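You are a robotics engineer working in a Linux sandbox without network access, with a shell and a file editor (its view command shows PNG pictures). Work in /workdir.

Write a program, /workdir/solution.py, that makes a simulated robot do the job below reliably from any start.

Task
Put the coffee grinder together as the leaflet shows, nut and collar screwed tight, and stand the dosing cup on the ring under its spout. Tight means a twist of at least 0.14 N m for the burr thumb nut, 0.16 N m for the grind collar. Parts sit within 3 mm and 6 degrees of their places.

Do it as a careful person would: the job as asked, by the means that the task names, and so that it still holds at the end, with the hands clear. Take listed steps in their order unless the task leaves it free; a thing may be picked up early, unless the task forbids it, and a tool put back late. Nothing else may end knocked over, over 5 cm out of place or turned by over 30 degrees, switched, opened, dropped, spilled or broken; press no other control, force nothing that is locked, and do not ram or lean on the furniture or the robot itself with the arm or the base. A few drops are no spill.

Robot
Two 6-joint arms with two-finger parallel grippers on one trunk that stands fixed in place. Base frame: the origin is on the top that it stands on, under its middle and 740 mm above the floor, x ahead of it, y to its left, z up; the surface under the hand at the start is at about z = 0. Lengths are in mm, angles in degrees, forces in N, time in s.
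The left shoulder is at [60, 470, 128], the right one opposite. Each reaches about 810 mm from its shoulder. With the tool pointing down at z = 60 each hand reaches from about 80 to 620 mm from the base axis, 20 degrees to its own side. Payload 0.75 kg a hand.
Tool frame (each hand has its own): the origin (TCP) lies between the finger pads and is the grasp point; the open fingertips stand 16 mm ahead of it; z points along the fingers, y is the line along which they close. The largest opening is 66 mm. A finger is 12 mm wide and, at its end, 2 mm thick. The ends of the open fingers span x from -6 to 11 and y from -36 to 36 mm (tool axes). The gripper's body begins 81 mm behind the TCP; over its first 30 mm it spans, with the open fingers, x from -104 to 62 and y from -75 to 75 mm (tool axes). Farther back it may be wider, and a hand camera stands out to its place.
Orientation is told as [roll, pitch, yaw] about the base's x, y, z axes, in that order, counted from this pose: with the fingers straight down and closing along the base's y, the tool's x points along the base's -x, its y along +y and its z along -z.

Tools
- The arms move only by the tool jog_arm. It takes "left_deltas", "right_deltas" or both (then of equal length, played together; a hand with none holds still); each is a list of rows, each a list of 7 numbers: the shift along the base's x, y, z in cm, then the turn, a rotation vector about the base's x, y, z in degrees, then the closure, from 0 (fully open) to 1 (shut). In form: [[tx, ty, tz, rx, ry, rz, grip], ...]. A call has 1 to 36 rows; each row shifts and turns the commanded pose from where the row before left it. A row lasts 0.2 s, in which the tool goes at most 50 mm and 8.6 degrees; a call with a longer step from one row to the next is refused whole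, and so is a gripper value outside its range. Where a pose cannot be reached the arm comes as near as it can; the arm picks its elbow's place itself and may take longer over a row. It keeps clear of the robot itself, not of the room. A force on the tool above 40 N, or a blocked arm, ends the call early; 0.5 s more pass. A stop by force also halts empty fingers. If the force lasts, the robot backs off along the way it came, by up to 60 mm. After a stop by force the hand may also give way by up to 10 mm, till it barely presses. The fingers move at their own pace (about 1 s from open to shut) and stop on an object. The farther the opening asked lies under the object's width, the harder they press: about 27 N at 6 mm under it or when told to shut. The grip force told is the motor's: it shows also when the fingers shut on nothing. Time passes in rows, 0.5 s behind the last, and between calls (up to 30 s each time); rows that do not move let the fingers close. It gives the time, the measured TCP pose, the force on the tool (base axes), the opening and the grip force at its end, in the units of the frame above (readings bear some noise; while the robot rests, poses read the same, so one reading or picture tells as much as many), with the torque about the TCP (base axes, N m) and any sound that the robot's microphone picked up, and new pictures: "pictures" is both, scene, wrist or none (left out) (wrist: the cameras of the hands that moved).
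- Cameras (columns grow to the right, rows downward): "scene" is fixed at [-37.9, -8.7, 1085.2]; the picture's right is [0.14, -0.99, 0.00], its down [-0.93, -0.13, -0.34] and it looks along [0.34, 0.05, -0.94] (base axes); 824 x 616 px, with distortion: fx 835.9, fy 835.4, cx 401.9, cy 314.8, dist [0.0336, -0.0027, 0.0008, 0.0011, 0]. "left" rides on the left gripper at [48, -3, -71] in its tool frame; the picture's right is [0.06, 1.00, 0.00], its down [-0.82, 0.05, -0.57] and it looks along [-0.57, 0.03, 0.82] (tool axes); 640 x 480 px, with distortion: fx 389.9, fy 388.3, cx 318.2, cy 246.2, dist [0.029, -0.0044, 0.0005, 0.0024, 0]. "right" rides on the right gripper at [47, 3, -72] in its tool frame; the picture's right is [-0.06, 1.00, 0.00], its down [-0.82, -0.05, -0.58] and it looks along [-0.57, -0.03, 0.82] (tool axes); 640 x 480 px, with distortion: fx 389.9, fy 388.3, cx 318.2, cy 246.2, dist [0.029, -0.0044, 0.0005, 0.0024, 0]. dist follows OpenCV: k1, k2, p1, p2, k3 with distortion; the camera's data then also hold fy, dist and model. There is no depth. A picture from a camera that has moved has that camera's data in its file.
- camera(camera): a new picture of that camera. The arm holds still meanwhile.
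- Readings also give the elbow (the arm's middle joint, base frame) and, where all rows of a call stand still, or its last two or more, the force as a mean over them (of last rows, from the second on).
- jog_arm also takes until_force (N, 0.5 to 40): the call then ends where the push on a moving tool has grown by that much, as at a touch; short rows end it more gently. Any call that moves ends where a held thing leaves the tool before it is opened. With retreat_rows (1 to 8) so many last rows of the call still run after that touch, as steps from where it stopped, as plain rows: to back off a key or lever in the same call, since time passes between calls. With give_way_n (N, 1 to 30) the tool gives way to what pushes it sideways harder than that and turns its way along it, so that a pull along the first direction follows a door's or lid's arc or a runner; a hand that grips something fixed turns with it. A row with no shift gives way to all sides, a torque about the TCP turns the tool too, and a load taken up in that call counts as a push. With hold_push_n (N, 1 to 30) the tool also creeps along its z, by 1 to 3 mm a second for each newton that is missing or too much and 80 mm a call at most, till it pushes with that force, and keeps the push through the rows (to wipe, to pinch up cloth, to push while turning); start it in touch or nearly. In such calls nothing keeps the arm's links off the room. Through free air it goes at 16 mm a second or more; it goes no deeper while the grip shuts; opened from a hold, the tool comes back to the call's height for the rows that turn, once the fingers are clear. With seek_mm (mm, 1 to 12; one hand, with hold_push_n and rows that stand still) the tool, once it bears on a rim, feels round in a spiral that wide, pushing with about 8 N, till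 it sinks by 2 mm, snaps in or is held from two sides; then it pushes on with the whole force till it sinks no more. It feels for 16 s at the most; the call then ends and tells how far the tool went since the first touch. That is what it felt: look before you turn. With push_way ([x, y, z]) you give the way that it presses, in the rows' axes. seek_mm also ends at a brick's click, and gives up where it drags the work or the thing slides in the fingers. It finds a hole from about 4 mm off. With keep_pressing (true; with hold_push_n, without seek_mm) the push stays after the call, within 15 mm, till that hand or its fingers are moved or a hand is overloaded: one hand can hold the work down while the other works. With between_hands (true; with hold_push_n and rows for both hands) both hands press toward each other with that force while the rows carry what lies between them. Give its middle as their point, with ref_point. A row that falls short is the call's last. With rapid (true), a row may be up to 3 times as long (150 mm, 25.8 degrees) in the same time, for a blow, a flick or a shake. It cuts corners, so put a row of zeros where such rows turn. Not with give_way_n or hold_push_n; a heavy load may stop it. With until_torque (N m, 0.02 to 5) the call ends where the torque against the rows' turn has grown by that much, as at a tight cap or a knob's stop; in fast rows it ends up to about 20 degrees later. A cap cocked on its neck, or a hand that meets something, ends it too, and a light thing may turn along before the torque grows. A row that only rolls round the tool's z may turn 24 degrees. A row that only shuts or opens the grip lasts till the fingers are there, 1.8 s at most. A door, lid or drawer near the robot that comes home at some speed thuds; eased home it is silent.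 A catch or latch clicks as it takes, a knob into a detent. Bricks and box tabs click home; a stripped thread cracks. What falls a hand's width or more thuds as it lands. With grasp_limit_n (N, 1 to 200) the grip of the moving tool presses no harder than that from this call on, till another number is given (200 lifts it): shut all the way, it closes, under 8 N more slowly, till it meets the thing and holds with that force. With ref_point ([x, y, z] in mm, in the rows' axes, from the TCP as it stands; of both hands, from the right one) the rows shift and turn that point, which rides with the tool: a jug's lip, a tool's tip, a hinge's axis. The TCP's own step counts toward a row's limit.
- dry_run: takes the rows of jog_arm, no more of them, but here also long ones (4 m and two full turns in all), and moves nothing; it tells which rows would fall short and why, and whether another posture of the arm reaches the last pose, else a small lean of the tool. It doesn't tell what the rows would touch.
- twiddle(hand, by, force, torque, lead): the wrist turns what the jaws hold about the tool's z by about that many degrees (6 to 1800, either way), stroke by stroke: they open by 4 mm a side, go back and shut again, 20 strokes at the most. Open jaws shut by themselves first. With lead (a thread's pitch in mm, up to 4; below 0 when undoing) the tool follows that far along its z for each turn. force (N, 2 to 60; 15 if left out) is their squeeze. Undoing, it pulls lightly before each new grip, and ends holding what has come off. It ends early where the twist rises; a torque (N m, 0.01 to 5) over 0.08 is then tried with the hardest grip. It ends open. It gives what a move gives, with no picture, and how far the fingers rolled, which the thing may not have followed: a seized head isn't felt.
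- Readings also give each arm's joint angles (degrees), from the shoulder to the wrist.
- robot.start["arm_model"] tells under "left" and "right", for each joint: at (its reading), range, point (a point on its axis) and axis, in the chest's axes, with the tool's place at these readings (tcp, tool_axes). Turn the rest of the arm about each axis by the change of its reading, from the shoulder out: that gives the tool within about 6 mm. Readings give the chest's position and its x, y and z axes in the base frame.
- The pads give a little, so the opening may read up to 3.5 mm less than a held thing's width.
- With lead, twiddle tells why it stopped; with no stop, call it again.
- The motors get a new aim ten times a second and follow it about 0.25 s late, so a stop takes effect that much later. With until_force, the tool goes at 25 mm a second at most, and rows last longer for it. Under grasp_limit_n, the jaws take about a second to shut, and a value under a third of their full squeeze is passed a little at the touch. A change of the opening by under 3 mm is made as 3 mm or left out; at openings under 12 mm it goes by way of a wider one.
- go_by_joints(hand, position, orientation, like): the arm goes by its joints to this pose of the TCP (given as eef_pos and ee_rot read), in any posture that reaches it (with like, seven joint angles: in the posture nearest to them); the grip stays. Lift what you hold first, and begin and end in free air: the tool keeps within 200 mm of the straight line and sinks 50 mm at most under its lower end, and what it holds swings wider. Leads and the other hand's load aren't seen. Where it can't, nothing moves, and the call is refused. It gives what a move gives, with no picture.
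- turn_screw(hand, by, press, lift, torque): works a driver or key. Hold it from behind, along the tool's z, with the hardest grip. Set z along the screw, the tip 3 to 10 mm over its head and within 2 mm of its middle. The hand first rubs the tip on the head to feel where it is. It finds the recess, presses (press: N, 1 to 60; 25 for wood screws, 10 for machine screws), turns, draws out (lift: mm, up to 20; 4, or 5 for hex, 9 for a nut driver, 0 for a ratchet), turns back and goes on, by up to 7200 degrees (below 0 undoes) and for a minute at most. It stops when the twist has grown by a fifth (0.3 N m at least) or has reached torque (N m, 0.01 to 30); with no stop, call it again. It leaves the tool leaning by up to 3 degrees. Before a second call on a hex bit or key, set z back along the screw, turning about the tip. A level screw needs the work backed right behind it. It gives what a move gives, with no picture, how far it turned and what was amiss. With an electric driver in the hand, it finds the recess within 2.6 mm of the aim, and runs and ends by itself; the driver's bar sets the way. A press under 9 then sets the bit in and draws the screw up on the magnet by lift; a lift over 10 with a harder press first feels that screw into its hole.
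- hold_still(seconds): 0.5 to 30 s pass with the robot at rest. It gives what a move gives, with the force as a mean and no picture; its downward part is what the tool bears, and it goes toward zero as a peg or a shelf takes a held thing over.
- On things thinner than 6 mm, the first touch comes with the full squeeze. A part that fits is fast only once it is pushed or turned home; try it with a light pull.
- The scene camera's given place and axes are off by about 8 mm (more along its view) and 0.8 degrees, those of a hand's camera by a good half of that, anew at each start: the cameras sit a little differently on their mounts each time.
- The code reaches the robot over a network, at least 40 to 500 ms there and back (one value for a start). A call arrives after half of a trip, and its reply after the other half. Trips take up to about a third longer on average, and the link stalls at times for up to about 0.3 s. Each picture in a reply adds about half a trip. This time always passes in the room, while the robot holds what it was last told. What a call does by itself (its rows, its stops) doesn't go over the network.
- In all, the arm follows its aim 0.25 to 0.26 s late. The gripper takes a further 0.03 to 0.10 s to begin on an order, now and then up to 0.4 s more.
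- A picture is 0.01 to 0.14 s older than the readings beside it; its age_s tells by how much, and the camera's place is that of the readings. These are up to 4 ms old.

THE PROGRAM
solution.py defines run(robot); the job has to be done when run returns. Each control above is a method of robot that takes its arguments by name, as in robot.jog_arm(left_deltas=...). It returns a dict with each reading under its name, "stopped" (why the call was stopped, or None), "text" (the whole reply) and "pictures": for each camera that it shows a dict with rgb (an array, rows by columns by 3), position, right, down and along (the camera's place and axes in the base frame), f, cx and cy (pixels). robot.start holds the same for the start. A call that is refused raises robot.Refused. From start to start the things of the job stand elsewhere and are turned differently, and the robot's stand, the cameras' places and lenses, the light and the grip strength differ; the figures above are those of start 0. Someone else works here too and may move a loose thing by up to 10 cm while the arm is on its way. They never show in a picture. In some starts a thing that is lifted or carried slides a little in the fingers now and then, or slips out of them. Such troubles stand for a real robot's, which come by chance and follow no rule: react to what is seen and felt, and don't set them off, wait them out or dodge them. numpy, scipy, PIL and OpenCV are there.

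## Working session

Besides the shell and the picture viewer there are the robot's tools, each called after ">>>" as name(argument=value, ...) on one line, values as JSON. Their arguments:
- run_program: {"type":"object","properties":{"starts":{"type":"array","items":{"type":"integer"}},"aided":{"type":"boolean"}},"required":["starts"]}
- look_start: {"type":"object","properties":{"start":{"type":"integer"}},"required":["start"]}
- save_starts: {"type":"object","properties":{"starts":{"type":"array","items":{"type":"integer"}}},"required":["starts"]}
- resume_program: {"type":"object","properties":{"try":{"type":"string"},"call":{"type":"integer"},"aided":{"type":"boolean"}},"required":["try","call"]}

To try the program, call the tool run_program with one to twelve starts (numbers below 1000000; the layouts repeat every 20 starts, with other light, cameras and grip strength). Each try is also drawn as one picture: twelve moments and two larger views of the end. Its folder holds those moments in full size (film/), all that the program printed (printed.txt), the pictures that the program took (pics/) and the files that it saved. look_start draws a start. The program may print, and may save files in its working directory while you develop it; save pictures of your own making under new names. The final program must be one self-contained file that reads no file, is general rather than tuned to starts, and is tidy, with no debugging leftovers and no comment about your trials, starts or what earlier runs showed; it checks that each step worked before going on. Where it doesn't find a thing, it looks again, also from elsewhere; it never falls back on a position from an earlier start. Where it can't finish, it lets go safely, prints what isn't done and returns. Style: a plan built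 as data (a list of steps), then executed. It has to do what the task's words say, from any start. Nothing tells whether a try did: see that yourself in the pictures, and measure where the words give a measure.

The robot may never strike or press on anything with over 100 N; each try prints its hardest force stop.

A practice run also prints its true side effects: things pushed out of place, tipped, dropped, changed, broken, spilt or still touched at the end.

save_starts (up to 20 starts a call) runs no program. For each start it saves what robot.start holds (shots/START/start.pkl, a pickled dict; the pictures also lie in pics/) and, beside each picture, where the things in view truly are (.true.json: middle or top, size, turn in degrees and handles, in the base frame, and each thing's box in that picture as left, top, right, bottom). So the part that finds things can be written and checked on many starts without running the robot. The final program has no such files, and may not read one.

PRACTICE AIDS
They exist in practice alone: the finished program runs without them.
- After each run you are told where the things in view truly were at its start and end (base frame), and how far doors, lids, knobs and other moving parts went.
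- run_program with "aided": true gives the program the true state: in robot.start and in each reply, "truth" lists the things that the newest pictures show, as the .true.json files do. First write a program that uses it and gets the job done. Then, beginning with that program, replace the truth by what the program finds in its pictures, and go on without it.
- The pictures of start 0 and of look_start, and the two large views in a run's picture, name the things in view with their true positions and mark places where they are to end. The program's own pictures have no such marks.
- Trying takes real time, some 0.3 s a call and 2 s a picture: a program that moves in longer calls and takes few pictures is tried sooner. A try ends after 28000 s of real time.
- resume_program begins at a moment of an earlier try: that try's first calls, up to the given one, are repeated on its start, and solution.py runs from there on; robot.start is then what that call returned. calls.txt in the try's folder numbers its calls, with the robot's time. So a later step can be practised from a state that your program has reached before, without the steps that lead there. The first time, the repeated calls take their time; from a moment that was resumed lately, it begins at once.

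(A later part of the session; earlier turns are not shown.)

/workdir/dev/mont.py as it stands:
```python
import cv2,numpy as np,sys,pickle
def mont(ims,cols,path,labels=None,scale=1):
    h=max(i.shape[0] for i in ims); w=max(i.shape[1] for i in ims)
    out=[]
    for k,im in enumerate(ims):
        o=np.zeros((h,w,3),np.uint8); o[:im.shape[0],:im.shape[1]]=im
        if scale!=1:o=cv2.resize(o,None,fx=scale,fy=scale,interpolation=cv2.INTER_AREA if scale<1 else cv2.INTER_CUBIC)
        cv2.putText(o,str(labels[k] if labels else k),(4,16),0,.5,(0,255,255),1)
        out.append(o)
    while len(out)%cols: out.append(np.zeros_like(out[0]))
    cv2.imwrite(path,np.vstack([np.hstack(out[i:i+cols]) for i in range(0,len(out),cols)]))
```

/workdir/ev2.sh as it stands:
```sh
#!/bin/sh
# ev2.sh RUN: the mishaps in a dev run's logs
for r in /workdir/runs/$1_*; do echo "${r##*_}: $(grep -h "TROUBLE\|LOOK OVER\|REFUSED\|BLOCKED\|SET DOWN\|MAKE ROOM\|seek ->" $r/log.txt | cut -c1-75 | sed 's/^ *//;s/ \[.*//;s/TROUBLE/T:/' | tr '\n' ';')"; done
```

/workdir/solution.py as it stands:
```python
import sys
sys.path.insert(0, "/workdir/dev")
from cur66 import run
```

```bash
cd /workdir && cp dev/final_f.py solution.py; grep -H "LID\|sits lid" runs/072_*/log.txt | cut -c1-190 | sed 's/runs.072_start//; s/.log.txt//' ; ./ev2.sh 072 | cut -c1-200 | head -60
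```

```text
440:     SLID thumb nut [ 0.4 -0.3 -0.9 -1.2] 0.48 0.27
440:     SLID collar [ 0.2   0.05 -0.5   0.2 ] 0.61 0.5
440:  sits lid [-0.02 -0.08  0.35] 0.37 T: inG true [ -0.   0. 252.] est [ -0.1  -0.  251.8] tilt 0 yaw 168.0
440:  LID 6 [0.76 0.45 0.44 0.44 0.43 0.44 0.43 0.42 0.44 0.45]
440:  sits lid [ 0.11 -0.46  0.74] 0.16 T: inG true [ -0.   0. 252.] est [  0.1  -0.4 252.1] tilt 0 yaw 168.0
441:  sits lid [0.19 0.19 0.58] 0.33 T: inG true [  0.6  -0.2 252. ] est [  0.2   0.3 252. ] tilt 0 yaw 85.0
441:     SLID cup [ 1.7   0.15 -0.6   0.2 ] 0.61 0.38
441:  LID 6 [0.76 0.46 0.46 0.46 0.46 0.46 0.44 0.47 0.47 0.45]
441:  sits lid [ 0.33 -0.06  0.69] 0.21 T: inG true [  0.6  -0.2 252. ] est [  0.3  -0.  252.1] tilt 0 yaw 85.0
443:     SLID spring 2 [-0.1  0.2 -2.9  8.4] 0.22 -0.04
443:     SLID spring 2 [ 0.1  0.2  0.3 -3. ] 0.37 0.22
443:     SLID spring 2 [ 0.1 -0.2  0.3 -1.8] 0.53 0.36
443:     SLID thumb nut [ 0.1  -0.25 -1.6  -2.4 ] 0.44 -0.19
443:     SLID collar [ 0.2  0.1 -0.6 -0.4] 0.57 0.43
443:     SLID hopper [ 0.6 -0.1 -0.2  0.2] 0.26 0.13
443:  sits lid [-0.33 -0.25  0.7 ] 0.21 T: inG true [ -0.5   0.  252. ] est [ -0.3  -0.3 252.1] tilt 0 yaw -50.0
443:     SLID cup [ 0.6  0.  -0.2  0.8] 0.65 0.49
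443:  LID 6 [0.81 0.46 0.45 0.46 0.47 0.44 0.46 0.46 0.46 0.46]
443:  sits lid [-0.51 -0.38  0.7 ] 0.3 T: inG true [ -0.5   0.  252. ] est [ -0.5  -0.3 252.1] tilt 0 yaw -50.0
445:     SLID spring 3 [-0.1  -0.05  0.3   1.  ] 0.55 0.45
445:     SLID collar [-0.1  -0.05 -0.2  -2.  ] 0.64 0.34
445:  sits lid [ 0.1  -0.03  0.44] 0.18 T: inG true [ -0.5   0.  252. ] est [  0.1  -0.  251.8] tilt 0 yaw -27.0
445:     SLID cup [-0.2   0.15 -0.2  -0.8 ] 0.54 0.31
445:  LID 6 [0.79 0.45 0.44 0.44 0.44 0.44 0.43 0.44 0.42 0.46]
445:  sits lid [ 0.26 -0.1   0.67] 0.04 T: inG true [ -0.5   0.  252. ] est [  0.3  -0.1 252.1] tilt 0 yaw -27.0
446:     SLID ring burr [ 0.2  0.  -0.1  0.4] 0.76 0.61
446:     SLID hopper [ 0.1  -0.05  0.3   0.6 ] 0.34 0.17
446:  sits lid [ 1.1  -0.58  0.72] 0.39 T: inG true [ -0.7  -0.7 252. ] est [  1.   -0.5 252.1] tilt 0 yaw 31.0
446:  LID 6 [0.78 0.45 0.4  0.42 0.43 0.45 0.47 0.41 0.41 0.45]
446:  sits lid [-0.53  0.21  0.77] 0.15 T: inG true [ -0.7  -0.7 252. ] est [ -0.5   0.2 252.2] tilt 0 yaw 31.0
447:     SLID spring 2 [-0.   0.1 -0.   3. ] 0.65 0.51
447:     SLID cone burr [-0.1  0.1  0.2  0.8] 0.44 0.34
447:     SLID thumb nut [ 0.1 -0.2 -2.9  2. ] 0.39 -0.01
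447:     SLID collar [-0.    0.15 -0.6  -1.4 ] 0.43 0.27
447:     SLID hopper [ 0.4   0.05 -0.9   0.4 ] 0.66 0.22
447:     SLID lid [-0.3  -0.05 -0.1  -0.4 ] 0.43 0.21
447:  sits lid [-0.41  0.27  0.42] 0.28 T: inG true [ -0.2  -0.8 252. ] est [ -0.3   0.3 251.8] tilt 0 yaw 165.0
447:     SLID cup [-0.3  -0.05  0.1  -0.4 ] 0.79 0.66
447:     SLID cup [-1.3   0.45 -2.4   4.6 ] 0.46 0.05
447:  LID 3 [0.73 0.41 0.4  0.41 0.41 0.37 0.41 0.41 0.41 0.42]
447:  sits lid [ 0.28 -0.36  1.  ] 0.6 T: inG true [ -0.2  -0.8 252. ] est [  0.1  -0.4 252.4] tilt 0 yaw 165.0
448:     SLID thumb nut [0.1 0.  1.2 0.2] 0.16 0.02
448:     SLID thumb nut [ 0.4  -0.15 -4.2  -1.8 ] 0.4 -0.07
448:     SLID collar [-0.    0.15 -0.3  -1.4 ] 0.54 0.33
448:     SLID hopper [-0.1  0.   0.3  0.4] 0.72 0.34
448:  sits lid [0.23 0.18 0.85] 0.19 T: inG true [  0.3  -0.3 252. ] est [  0.2   0.2 252.2] tilt 0 yaw -106.0
448:     SLID cup [-0.1  0.2 -0.2 -0.8] 0.76 0.43
448:     SLID cup [ 0.1 -0.1 -0.9  0. ] 0.82 -0.03
448:  LID 3 [0.76 0.42 0.43 0.41 0.43 0.42 0.41 0.44 0.39 0.43]
448:  sits lid [-0.09 -0.37  0.83] 0.45 T: inG true [  0.3  -0.3 252. ] est [ -0.2  -0.4 252.2] tilt 0 yaw -106.0
449:     SLID thumb nut [-0.2  -0.05 -0.7  -2.6 ] 0.28 0.07
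449:     SLID collar [ 0.5   0.05 -0.5   3.2 ] 0.76 0.08
449:     SLID collar [-0.   -0.05 -5.1   3.4 ] 0.71 0.09
449:     SLID collar [-0.1  0.   0.1  1.8] 0.74 0.55
449:     SLID collar [ 0.2  0.  -0.  -1.8] 0.75 0.51
449:     SLID hopper [-0.1  0.  -0.9 -0.4] 0.23 0.11
449:     SLID lid [-0.2   0.05 -0.2   0.2 ] 0.7 0.58
449:  sits lid [-0.38  0.02  0.7 ] 0.19 T: inG true [  0.  -1. 252.] est [ -0.3   0.  252.1] tilt 0 yaw 61.0
449:     SLID cup [ 0.3  0.  -0.1 -0.6] 0.85 0.73
449:     SLID cup [-0.2   0.05 -0.4   0.  ] 0.81 0.28
449:  LID 6 [0.77 0.46 0.43 0.46 0.46 0.45 0.43 0.42 0.45 0.45]
449:  sits lid [-0.2  -0.3   0.78] 0.22 T: inG true [  0.  -1. 252.] est [ -0.2  -0.2 252.2] tilt 0 yaw 61.0
450:     SLID spring 2 [-0.3   0.05  0.6   3.6 ] 0.59 0.32
450:     SLID thumb nut [ 0.1 -0.1  0.4 -0.6] 0.67 0.5
450:  sits lid [0.26 0.23 0.67] 0.24 T: inG true [  0.   0. 252.] est [  0.2   0.3 252.1] tilt 0 yaw -38.0
450:  LID 6 [0.78 0.45 0.45 0.44 0.43 0.43 0.41 0.46 0.43 0.44]
450:  sits lid [0.15 0.22 0.73] 0.03 T: inG true [  0.   0. 252.] est [  0.1   0.2 252.1] tilt 0 yaw -38.0
453:     SLID cone burr [-0.3  0.  -6.4  2.2] 0.59 0.04
453:     SLID thumb nut [-0.5   0.45 -0.6   5.2 ] 0.34 0.18
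453:     SLID ring burr [ 0.3   0.05 -3.7   2.2 ] 0.7 -0.01
453:     SLID ring burr [0.  0.  0.  0.8] 0.71 0.54
453:     SLID collar [-0.1   0.05 -0.1   1.2 ] 0.82 0.31
453:     SLID collar [ 0.1   0.05 -0.2   0.8 ] 0.7 0.53
453:     SLID hopper [0.1  0.05 0.1  0.8 ] 0.62 0.44
453:     SLID lid [ 1.2  0.1 -0.  -1.6] 0.58 0.39
453:  sits lid [0.28 0.14 0.52] 0.39 T: inG true [  0.2   0.5 252. ] est [  0.2   0.2 251.9] tilt 0 yaw -61.0
453:     SLID cup [-0.   0.  -0.   0.8] 0.86 0.7
453:     SLID cup [ 0.8  -0.15  0.9  -3.6 ] 0.36 0.16
453:  LID 6 [0.74 0.44 0.44 0.42 0.41 0.4  0.45 0.44 0.42 0.43]
453:  sits lid [-0.43  0.59  0.61] 0.37 T: inG true [  0.2   0.5 252. ] est [ -0.4   0.7 252. ] tilt 0 yaw -61.0
454:     SLID thumb nut [ 0.5  -0.35 -0.5  -1.2 ] 0.47 0.35
454:     SLID ring burr [-0.3  0.   0.2 -0.8] 0.87 0.69
454:     SLID collar [-0.1  0.  -0.   1.8] 0.85 0.5
454:     SLID collar [-0.1   0.05 -0.2  -0.8 ] 0.77 0.5
454:  sits lid [ 0.06 -0.36  0.45] 0.25 T: inG true [ -1.1   0.3 252. ] est [  0.   -0.3 251.9] tilt 0 yaw -122.0
454:     SLID cup [ 0.3  -0.05  0.6  -1.4 ] 0.62 0.5
454:     SLID cup [ 0.8  0.3  0.3 -0.8] 0.47 0.23
454:  LID 3 [0.77 0.43 0.37 0.34 0.44 0.42 0.43 0.42 0.41 0.42]
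454:  sits lid [0.12 0.35 0.67] 0.38 T: inG true [ -1.1   0.3 252. ] est [  0.1   0.4 252.1] tilt 0 yaw -122.0
455:     SLID spring 2 [ 0.4   0.65 -5.   -2.8 ] 0.24 0.02
455:     SLID spring 3 [-0.5  0.   0.9  1.8] 0.63 0.26
455:     SLID spring 3 [-0.   0.   0.3  0. ] 0.79 0.62
455:     SLID spring 3 [-0.1  0.   0.7  2. ] 0.69 0.2
455:     SLID spring 3 [-0.1   0.05  1.    3.6 ] 0.64 0.06
455:     SLID spring 3 [-0.  -0.2  1.5 -0.8] 0.24 -0.03
455:     SLID thumb nut [-0.4 -0.3  0.3  1. ] 0.33 0.23
455:     SLID ring burr [ 0.1  0.  -0.2  2.6] 0.5 0.31
455:     SLID ring burr [ 1.4   0.05 -0.3   0.8 ] 0.52 0.13
455:     SLID ring burr [ 1.1 -0.1 -0.2  2.4] 0.45 0.17
455:     SLID ring burr [ 1.1  -0.05 -0.9   3.6 ] 0.46 0.04
455:     SLID ring burr [-0.3  0.   0.1  1.2] 0.73 0.58
455:     SLID collar [ 0.6  0.  -0.2  0.4] 0.67 0.41
455:     SLID hopper [0.   0.15 0.   1.6 ] 0.43 0.03
455:  sits lid [ 0.19 -0.02  0.33] 0.27 T: inG true [  1.2  -0.4 252. ] est [  0.2   0.  251.7] tilt 0 yaw -162.0
455:  LID 3 [0.79 0.44 0.44 0.46 0.46 0.44 0.46 0.41 0.44 0.44]
455:  sits lid [ 0.69 -0.18  0.71] 0.18 T: inG true [  1.2  -0.4 252. ] est [  0.7  -0.2 252.1] tilt 0 yaw -162.0
start440: 
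start441: T: things have been moved near the ring burr ;T: things have been moved near the ring burr ;
start443: 
start445: 
start446: 
start447: T: things have been moved near the thumb nut ;T: things have been moved near the ring burr ;T: things have been moved near the ring burr ;
start448: 
start449: T: things have been moved near the ring burr ;T: things have been moved near the ring burr ;T: the collar has not caught its thread ;
start450: T: the thumb nut is not where it was ;
start453: SET DOWN spring 2;T: the right arm stopped: stopped in row 9 (right hand): the held thin;
start454: SET DOWN spring 2;T: the left arm stopped: out of reach ;T: the cup does not stand in the middle of the ring ;
start455: SET DOWN spring 3;seek ->;T: the ring burr does not sit right ;T: the ring burr does not sit right ;T: the ring burr does not sit right ;T: the ring burr does not sit right ;
```

```bash
cd /workdir && grep -v "follow\|same\|moved\|track\|settle\|press\|rises\|stroke" runs/072_start455/log.txt | cut -c1-230 | head -150
```

```text
== calibrate the cameras t 0.0
  fingers left 0.91
  fingers left 0.89
  fingers right 0.9
  fingers right 0.88
KEPT s1 call 12 t 20.7
== find the grinder and its parts t 20.7
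     leaflet 0.61 [487.06 302.93   0.6 ] [ 0.45 -0.01  0.89] 1.11 0
     ring burr 0.44 [457.73  32.74   0.  ] [0. 0. 1.] 1.02 0
     collar 0.43 [ 337.67 -372.43    0.  ] [0. 0. 1.] 0.98 0
     lid 0.54 [ 229.03 -308.58    0.  ] [0. 0. 1.] 1.02 0
     spring block 0.68 [425.8  170.49   0.  ] [0. 0. 1.] 1.15 0
     hopper 0.41 [ 464.26 -242.7     0.  ] [0. 0. 1.] 0.88 0
     cup 0.36 [ 428.7  -140.84    0.  ] [0. 0. 1.] 0.89 0
     thumb nut 0.48 [353.51  -4.31   0.  ] [0. 0. 1.] 1.04 0
     cone burr 0.62 [173.64 165.59   0.  ] [0. 0. 1.] 1.11 0
     spring 1 0.56 [317.95 220.28   0.  ] [0. 0. 1.] 0.98 0
     spring 1 0.55 [345.08 119.92   0.  ] [0. 0. 1.] 1.01 0
     spring 1 0.52 [361.23 281.19   0.  ] [0. 0. 1.] 0.95 0
     spring 2 0.56 [318.45 220.77   0.  ] [0. 0. 1.] 0.98 0
     spring 2 0.52 [361.23 280.69   0.  ] [0. 0. 1.] 0.95 0
     spring 3 0.52 [361.23 280.19   0.  ] [0. 0. 1.] 0.95 0
MAP 780 [('grinder', array([ 270., -149.])), ('leaflet', array([490., 305.])), ('ring burr', array([462.,  31.])), ('collar', array([ 334., -370.])), ('lid', array([ 230., -309.])), ('spring block', array([425., 170.])), ('hopper'
KEPT s2 call 63 t 164.5
== put the first spring into its pocket t 164.5
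  grasp spring 1 9.06 ('right', 27.6, 28, array([ 0.23,  0.41, -0.88]))
  grip 8.6 25.5 T: inG true [-240.7  140.    13. ] est [-240.6  139.3   12.3] tilt 0 yaw 92.0
  held 8.6 T: inG true [-240.   138.8   57. ] est [-240.7  138.1   56.1] tilt 0 yaw 93.0
  lined up [ -1.02  23.37 152.08] [True, True] T: inG true [ -0.6  23.9 166. ] est [ -1.   23.4 165. ] tilt 1 yaw 141.0
  lowered [ -0.2   23.97 133.59] 0 T: inG true [ -0.3  24.9 148. ] est [ -0.2  23.9 146.5] tilt 0 yaw 141.0
  sits spring 1 [ 0.16  0.09 -0.21] 0.14 T: inG true [ -0.3  24.9 146. ] est [  0.2  24.1 145.8] tilt 0 yaw 141.0
KEPT s3 call 99 t 240.7
== put the second spring into its pocket t 240.7
  grasp spring 2 10.29 ('left', 27.6, 36, array([-0.35, -0.47, -0.81]))
  grip 8.6 26.5 T: est-true [ 3.8 -4.  -0.2] tilt 0 yaw -35.0
  held 8.6 T: est-true [ 3.8 -4.  -0.4] tilt 0 yaw -35.0
     SLID spring 2 [ 0.4   0.65 -5.   -2.8 ] 0.24 0.02
  lined up [-20.24 -12.03 152.62] [True, True] T: inG true [-19.6 -12.4 166. ] est [-20.2 -12.  165.5] tilt 0 yaw 17.0
  lowered [-21.36 -11.54 135.64] 1 T: inG true [-20.3 -11.2 149. ] est [-21.3 -11.5 148.5] tilt 0 yaw 17.0
  sits spring 2 [0.85 0.34 0.59] 0.59 T: inG true [-20.3 -11.2 146. ] est [-19.9 -11.5 146.6] tilt 0 yaw 15.0
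KEPT s4 call 138 t 325.4
== put the third spring into its pocket t 325.4
  grasp spring 3 16.1 ('left', 27.6, 52, array([-0.33, -0.71, -0.62]))
  grip 8.4 25.9 T: est-true [ 3.4 -5.4 -0.2] tilt 1 yaw -155.0
  held 8.4 T: est-true [ 4.8 -5.1 -0.8] tilt 1 yaw -155.0
SET DOWN spring 3 [240.  45.   0.] [0. 0. 1.]
  grasp spring 3 5.43 ('right', 27.6, 18, array([ 0.12,  0.29, -0.95]))
  grip 8.6 25.5 T: inG true [-191.8   21.3   13. ] est [-191.2   21.5   12.6] tilt 1 yaw 178.0
  held 8.6 T: inG true [-190.8   21.1   57. ] est [-190.6   21.5   56.3] tilt 1 yaw 178.0
  lined up [ 21.79 -11.81 153.47] [True, True] T: inG true [ 22.1 -11.1 167. ] est [ 21.9 -11.7 166.4] tilt 1 yaw 163.0
     SLID spring 3 [-0.5  0.   0.9  1.8] 0.63 0.26
     SLID spring 3 [-0.   0.   0.3  0. ] 0.79 0.62
     SLID spring 3 [-0.1  0.   0.7  2. ] 0.69 0.2
     SLID spring 3 [-0.1   0.05  1.    3.6 ] 0.64 0.06
  STOP right stopped in row 10 (right hand): it sank and bears again, or is held from two sides; the commanded pose is now the measured one ["right joints allow a turn about the tool's z of: [170.0, -170.0]", 'the right tool went 
   seek -> [ 22.85 -15.03 135.36] ['the right tool went since the first touch: [-3.3, -6.0, -9.9]', 'stopped in row 10 (right hand): it sank and bears again, or is held from two sides; the commanded pose is now the measured one']
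     SLID spring 3 [-0.  -0.2  1.5 -0.8] 0.24 -0.03
  lowered [ 22.81 -15.06 135.37] 5 T: inG true [ 23.3 -14.6 157. ] est [ 22.6 -14.6 148.3] tilt 30 yaw 154.0
  sits spring 3 [-1.2   0.47  0.52] 0.46 T: inG true [ 46.6 -43.6 132. ] est [ 19.5 -11.5 146.5] tilt 90 yaw 144.0
KEPT s5 call 220 t 509.1
== slide the cone burr onto the shaft t 509.1
  grasp cone burr 7.26 ('right', 35.7, 28, array([ 0.09,  0.46, -0.88]))
  grip 17.0 26.1 T: inG true [-326.2  -13.1   17. ] est [-327.6  -14.    16.9] tilt 0 yaw 113.0
  held 17.0 T: est-true [ 3.5 -3.2 -0.3] tilt 0 yaw 113.0
  lined up [ -0.51   0.58 175.41] [True, True] T: inG true [  0.2  -0.1 193. ] est [ -0.5   0.5 192.4] tilt 1 yaw 98.0
  lowered [ -0.71   0.86 126.41] 0 T: inG true [  0.5   0.9 144. ] est [ -0.6   0.8 143.4] tilt 0 yaw 99.0
  sits cone burr [ 0.48 -0.3   0.19] 0.42 T: inG true [  0.5   0.9 144. ] est [  0.4  -0.2 144.1] tilt 0 yaw 99.0
KEPT s6 call 263 t 595.6
== screw the thumb nut tight on the shaft t 595.6
  grasp thumb nut 6.81 ('right', 37.9, 8, array([ 0.12,  0.08, -0.99]))
  grip 18.8 26.5 T: inG true [-118.4  117.6    8. ] est [-118.7  117.2    6.9] tilt 0 yaw 79.0
  held 18.8 T: inG true [-119.1  118.8   54. ] est [-119.6  118.1   53.3] tilt 0 yaw 79.0
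  lined up [  0.16   0.37 176.9 ] [True, True] T: inG true [  0.5   0.9 185. ] est [  0.2   0.4 184.4] tilt 0 yaw 104.0
   turned [  0.07   0.04 167.39] 18.8
     SLID thumb nut [-0.4 -0.3  0.3  1. ] 0.33 0.23
   pulled [ -0.03  -0.41 167.84] T: inG true [  0.2  -0.1 176. ] est [  0.   -0.3 175.4] tilt 0 yaw 9.0
STROKE right 0.0 280
    T: inG true [  0.2  -0.1 176. ] est [  0.1   0.4 175.7] tilt 0 yaw 9.0
  0.02  0.04]
    T: inG true [  0.2  -0.1 175. ] est [  0.    0.2 174.6] tilt 0 yaw 87.0
  0.03  0.05]
    T: inG true [  0.2  -0.1 174. ] est [  0.    0.1 173.4] tilt 0 yaw 169.0
    T: inG true [  0.2  -0.1 173. ] est [  0.    0.1 172.6] tilt 0 yaw -106.0
    T: inG true [  0.2  -0.1 172. ] est [  0.    0.  171.7] tilt 0 yaw -25.0
    T: inG true [  0.2  -0.1 171. ] est [ -0.1   0.1 170.9] tilt 0 yaw 52.0
 -0.02  0.03  0.    0.03  0.   -0.04  0.04  0.05  0.    0.05  0.02  0.02 -0.01  0.07  0.02 -0.01  0.01 -0.06 -0.05  0.01  0.05  0.04  0.04 -0.02  0.04  0.05  0.03 -0.01 -0.05  0.02  0.02  0.03  0.04
  0.    0.01  0.01 -0.03]
    T: inG true [  0.2  -0.1 170. ] est [ -0.    0.  169.8] tilt 0 yaw 137.0
  0.    0.    0.    0.04 -0.01  0.    0.02  0.01  0.    0.02  0.01  0.02  0.07  0.01  0.02  0.    0.02  0.01 -0.03  0.06  0.02  0.01  0.01  0.02 -0.01  0.04  0.05  0.02  0.01  0.03  0.01  0.05 -0.01
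  0.05  0.04  0.03 -0.02]
    T: inG true [  0.2  -0.1 169. ] est [ -0.   -0.1 168.8] tilt 0 yaw -132.0
  BITE [-0.01 -0.01  0.03  0.03  0.07  0.12  0.17  0.18  0.14]
    T: inG true [  0.2  -0.1 168. ] est [ -0.1   0.  168.5] tilt 0 yaw 101.0
  BITE [0.11 0.07 0.04 0.09 0.16 0.14 0.13]
    T: inG true [  0.2  -0.1 168. ] est [ -0.    0.  168.6] tilt 0 yaw 100.0
  BITE [0.03 0.04 0.1  0.12 0.11 0.1  0.09 0.1 ]
  sits thumb nut [-0.04 -0.05 -0.08] 0.26 T: inG true [  0.2  -0.1 168. ] est [ -0.   -0.1 168.5] tilt 0 yaw 100.0
KEPT s7 call 672 t 1340.2
== set the ring burr on the springs t 1340.2
  grasp ring burr 5.2 ('right', 66, 28, array([ 0.3 ,  0.36, -0.88]))
  grip 57.0 26.2 T: inG true [-125.2  231.2   16. ] est [-125.9  229.7   14. ] tilt 0 yaw -68.0
  held 57.0 T: inG true [-124.7  229.    57. ] est [-125.3  228.3   57. ] tilt 0 yaw -68.0
  lined up [  0.2   -0.17 182.12] [True, True] T: inG true [  0.2  -0.1 197. ] est [  0.2  -0.2 197. ] tilt 1 yaw -54.0
  lowered [ -0.26   0.13 138.82] 0 T: inG true [  0.5   0.9 154. ] est [ -0.2   0.  153.7] tilt 1 yaw -54.0
  sits ring burr [-0.04  0.66 -1.1 ] 8.28 T: inG true [  1.2  -0.4 152. ] est [  1.8  -0.5 152.6] tilt 9 yaw -54.0
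  sits ring burr [-0.6   0.78 -1.49] 8.35 T: inG true [  1.2  -0.4 152. ] est [  1.2  -0.4 152.2] tilt 9 yaw -54.0
  sits ring burr [-0.68  0.71 -1.45] 8.59 T: inG true [  1.2  -0.4 152. ] est [  1.2  -0.4 152.2] tilt 9 yaw -54.0
  sits ring burr [-0.83  0.66 -1.32] 8.84 T: inG true [  1.2  -0.4 152. ] est [  1.2  -0.5 152.4] tilt 9 yaw -54.0
TROUBLE the ring burr does not sit right 
== set the ring burr on the springs t 1450.1
  grasp ring burr 4.72 ('right', 66, 18, array([ 0.21,  0.4 , -0.89]))
  grip 57.2 25.9 T: inG true [  1.2  -0.4 153. ] est [  1.3  -0.5 152.4] tilt 8 yaw -53.0
     SLID ring burr [ 0.1  0.  -0.2  2.6] 0.5 0.31
  held 57.2 T: inG true [  0.2  -0.1 204. ] est [  0.7  -0.3 203.9] tilt 5 yaw -54.0
  lined up [ -1.03  -0.42 183.47] [True, True] T: inG true [ -1.   -0.8 198. ] est [ -1.   -0.4 198.3] tilt 0 yaw -45.0
  lowered [ -0.5    0.41 138.18] 0 T: inG true [  0.2  -0.1 154. ] est [ -0.4   0.3 153. ] tilt 1 yaw -45.0
  sits ring burr [-0.08  0.33 -0.73] 6.69 T: inG true [  1.2  -0.4 153. ] est [  1.4  -0.6 153. ] tilt 7 yaw -45.0
  sits ring burr [-0.47  0.4  -0.94] 6.67 T: inG true [  1.2  -0.4 153. ] est [  1.   -0.5 152.8] tilt 7 yaw -45.0
  sits ring burr [-0.56  0.37 -0.92] 6.91 T: inG true [  1.2  -0.4 153. ] est [  1.   -0.5 152.8] tilt 7 yaw -45.0
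  sits ring burr [-0.7   0.37 -0.82] 7.18 T: inG true [  1.2  -0.4 153. ] est [  0.9  -0.5 152.9] tilt 7 yaw -45.0
TROUBLE the ring burr does not sit right 
== set the ring burr on the springs t 1566.6
  grasp ring burr 4.9 ('right', 66, 18, array([ 0.12,  0.41, -0.9 ]))
  grip 57.2 26.0 T: inG true [  1.2  -0.4 153. ] est [  1.   -0.5 152.9] tilt 7 yaw -45.0
     SLID ring burr [ 1.4   0.05 -0.3   0.8 ] 0.52 0.13
  held 56.4 T: inG true [  1.2  -0.4 203. ] est [  1.6  -1.  203.6] tilt 5 yaw -49.0
  lined up [  0.43   0.11 183.26] [True, True] T: inG true [  0.5   0.9 198. ] est [  0.4   0.1 198.1] tilt 1 yaw -49.0
  lowered [ -0.4   0.2 138.6] 0 T: inG true [ -0.7   0.2 154. ] est [ -0.4   0.2 153.5] tilt 0 yaw -49.0
  sits ring burr [-0.18 -0.13 -0.8 ] 7.24 T: inG true [  1.2  -0.4 153. ] est [  1.5  -1.  152.9] tilt 9 yaw -49.0
  sits ring burr [-0.39  0.13 -0.94] 7.62 T: inG true [  1.2  -0.4 153. ] est [  1.3  -0.8 152.8] tilt 9 yaw -49.0
  sits ring burr [-0.55  0.29 -1.08] 7.85 T: inG true [  1.2  -0.4 153. ] est [  1.2  -0.7 152.6] tilt 9 yaw -49.0
  sits ring burr [-0.63  0.31 -1.09] 8.12 T: inG true [  1.2  -0.4 153. ] est [  1.2  -0.7 152.6] tilt 9 yaw -49.0
  sits ring burr [-0.75  0.33 -1.05] 8.37 T: inG true [  1.2  -0.4 153. ] est [  1.1  -0.7 152.6] tilt 9 yaw -49.0
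TROUBLE the ring burr does not sit right 
== set the ring burr on the springs t 1677.4
  grasp ring burr 4.67 ('right', 66, 18, array([ 0.21,  0.39, -0.9 ]))
  grip 57.0 25.5 T: inG true [  1.2  -0.4 152. ] est [  1.1  -0.8 152.6] tilt 9 yaw -49.0
     SLID ring burr [ 1.1 -0.1 -0.2  2.4] 0.45 0.17
  held 56.4 T: inG true [  1.2  -0.4 200. ] est [  0.8  -1.3 200. ] tilt 6 yaw -46.0
  lined up [ -0.83  -0.63 183.36] [True, True] T: inG true [ -1.   -0.8 198. ] est [ -0.7  -0.7 198.2] tilt 1 yaw -30.0
  lowered [ -0.31   0.39 138.87] 0 T: inG true [ -0.5   1.1 154. ] est [ -0.3   0.4 153.7] tilt 1 yaw -31.0
  sits ring burr [-0.49  0.   -1.1 ] 7.84 T: inG true [  1.2  -0.4 152. ] est [  1.4  -0.8 152.6] tilt 9 yaw -30.0
  sits ring burr [-0.55  0.23 -1.08] 8.1 T: inG true [  1.2  -0.4 152. ] est [  1.3  -0.7 152.6] tilt 9 yaw -30.0
  sits ring burr [-0.68  0.4  -1.22] 8.26 T: inG true [  1.2  -0.4 152. ] est [  1.2  -0.6 152.5] tilt 9 yaw -30.0
  sits ring burr [-0.8   0.44 -1.17] 8.56 T: inG true [  1.2  -0.4 152. ] est [  1.2  -0.6 152.5] tilt 9 yaw -30.0
  sits ring burr [-0.9   0.49 -1.07] 8.81 T: inG true [  1.2  -0.4 152. ] est [  1.1  -0.6 152.6] tilt 9 yaw -30.0
TROUBLE the ring burr does not sit right 
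== set the ring burr on the springs t 1785.9
  grasp ring burr 4.69 ('right', 66, 18, array([ 0.21,  0.4 , -0.89]))
  grip 57.2 26.2 T: inG true [  1.2  -0.4 152. ] est [  1.3  -0.5 152.6] tilt 9 yaw -29.0
```

```bash
cd /workdir && awk '/SET DOWN spring 3/{f=1} /KEPT s5/{f=0} f' runs/072_start455/log.txt | cut -c1-230 | tail -62; ls runs/072_start455/pics | sed -n '1,400p' | grep png | awk -F_ '$1>=185 && $1<=222' | tr '\n' ' '; cat dev/m.py
```

```text
SET DOWN spring 3 [240.  45.   0.] [0. 0. 1.]
     track spring 3 [ 0.1  -0.05 -0.2   0.2 ] 0.78 0.72
   settle 2 [-0.39 -0.03 -0.63]
   press [ 0.   0.  -2.5] -> [ 0.33 -1.61 -0.57] 8.4 [-7.0, 7.2, 6.5]
     track spring 3 [0. 0. 0. 0.] 0.73 0.73
  grasp spring 3 5.43 ('right', 27.6, 18, array([ 0.12,  0.29, -0.95]))
     follow right spring 3 [(np.float64(0.75), 2.7, 56), (np.float64(0.75), 2.7, 56)]
       same [0.98 0.91 0.   0.02 0.02 0.  ]
     follow right spring 3 [(np.float64(0.75), 1.5, 56), (np.float64(0.75), 1.1, 56)]
       same [-0.21 -0.82  0.01  0.01 -0.    0.  ]
     follow right spring 3 [(np.float64(0.63), 2.4, 56), (np.float64(0.63), 1.8, 56)]
       same [ 0.15 -0.23  0.05  0.02 -0.01  0.  ]
     follow right spring 3 [(np.float64(0.59), 3.9, 56), (np.float64(0.51), 3.4, 56)]
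       same [-0.02 -0.08 -0.    0.04 -0.02  0.  ]
     follow right spring 3 [(np.float64(0.69), 2.3, 56), (np.float64(0.67), 2.2, 56)]
       same [-0.06 -0.05 -0.01  0.02 -0.02  0.  ]
   settle 4 [-0.2  -0.56 -0.4 ]
  grip 8.6 25.5 T: inG true [-191.8   21.3   13. ] est [-191.2   21.5   12.6] tilt 1 yaw 178.0
     track spring 3 [0. 0. 0. 0.] 0.78 0.78
  held 8.6 T: inG true [-190.8   21.1   57. ] est [-190.6   21.5   56.3] tilt 1 yaw 178.0
     follow right grinder [(np.float64(0.78), 1.4, 210), (np.float64(0.78), 0.6, 210)]
       same [ 0.3   0.02 -0.    0.    0.   -0.06]
     track spring 3 [0. 0. 0. 0.] 0.74 0.74
     follow left grinder [(np.float64(0.68), 1.9, 229), (np.float64(0.68), 1.4, 229)]
       same [ 0.07  0.    0.   -0.   -0.   -0.09]
     follow left spring 3 [(np.float64(0.79), 1.3, 29)]
       same [-0.15  0.   -0.23 -0.03 -0.43  0.  ]
   settle 1 [ 0.15 -1.46  0.09]
     follow right grinder [(np.float64(0.81), 1.9, 119), (np.float64(0.81), 1.5, 119)]
       same [ 0.1  -0.    0.    0.    0.    0.02]
     track spring 3 [0. 0. 0. 0.] 0.77 0.77
  lined up [ 21.79 -11.81 153.47] [True, True] T: inG true [ 22.1 -11.1 167. ] est [ 21.9 -11.7 166.4] tilt 1 yaw 163.0
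   settle 8 [ 0.53  0.22 -1.34]
   press [ 20.78 -12.   140.25] -> [ 18.41  -8.15 145.26] 8.6 [3.6, 3.7, 15.7]
     SLID spring 3 [-0.5  0.   0.9  1.8] 0.63 0.26
   press [ 20.78 -12.   138.05] -> [ 18.56  -9.11 145.77] 8.6 [-5.1, -8.8, 6.3]
     SLID spring 3 [-0.   0.   0.3  0. ] 0.79 0.62
   press [ 20.78 -12.   137.07] -> [ 17.57  -9.23 145.18] 8.6 [-4.2, -8.1, 5.1]
     SLID spring 3 [-0.1  0.   0.7  2. ] 0.69 0.2
   press [ 20.78 -12.   135.87] -> [ 18.21  -9.62 145.58] 8.6 [-6.4, -8.5, 6.8]
     track spring 3 [-0.   0.   0.1  0. ] 0.83 0.82
   press [ 20.78 -12.   134.58] -> [ 17.33  -9.3  144.6 ] 8.6 [-5.7, -11.0, 7.4]
     SLID spring 3 [-0.1   0.05  1.    3.6 ] 0.64 0.06
  STOP right stopped in row 10 (right hand): it sank and bears again, or is held from two sides; the commanded pose is now the measured one ["right joints allow a turn about the tool's z of: [170.0, -170.0]", 'the right tool went 
   seek -> [ 22.85 -15.03 135.36] ['the right tool went since the first touch: [-3.3, -6.0, -9.9]', 'stopped in row 10 (right hand): it sank and bears again, or is held from two sides; the commanded pose is now the measured one']
     SLID spring 3 [-0.  -0.2  1.5 -0.8] 0.24 -0.03
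  lowered [ 22.81 -15.06 135.37] 5 T: inG true [ 23.3 -14.6 157. ] est [ 22.6 -14.6 148.3] tilt 30 yaw 154.0
     follow right grinder [(np.float64(0.78), 0.9, 264), (np.float64(0.78), 0.7, 264)]
       same [ 0.29 -0.43  0.    0.   -0.   -0.27]
     follow right spring 3 [(np.float64(0.6), 3.2, 18)]
       same [-0.66 -0.04  0.52  0.06 -0.46 -0.  ]
  sits spring 3 [-1.2   0.47  0.52] 0.46 T: inG true [ 46.6 -43.6 132. ] est [ 19.5 -11.5 146.5] tilt 90 yaw 144.0
187_left.png 190_left.png 192_left.png 197_left.png 204_right.png 206_right.png 209_right.png 213_right.png 215_right.png 222_right.png "m.py RUN zoom file-prefixes... : montage of a run's pictures, upright"
import sys,glob,cv2,numpy as np
sys.path.insert(0,'/workdir/dev')
from mont import mont
run=glob.glob('/workdir/runs/'+sys.argv[1]+'*')[0];z=float(sys.argv[2]);ims=[];L=[]
for k in sys.argv[3:]:
    f=[f for f in sorted(glob.glob(run+'/pics/%03d_*.png'%int(k)))][0];im=cv2.imread(f)[::-1,::-1];H,W=im.shape[:2];w,h=int(W/z/2),int(H/z/2);cy=H//2+(30 if z>1.2 else 0);im=im[cy-h:cy+h,W//2-w:W//2+w]
    ims.append(cv2.resize((255*(im/255.)**.75).astype(np.uint8),(512,384),interpolation=cv2.INTER_CUBIC));L.append(f.split('/')[-1])
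mont(ims,3,'/workdir/pics/a.png',labels=L)
```

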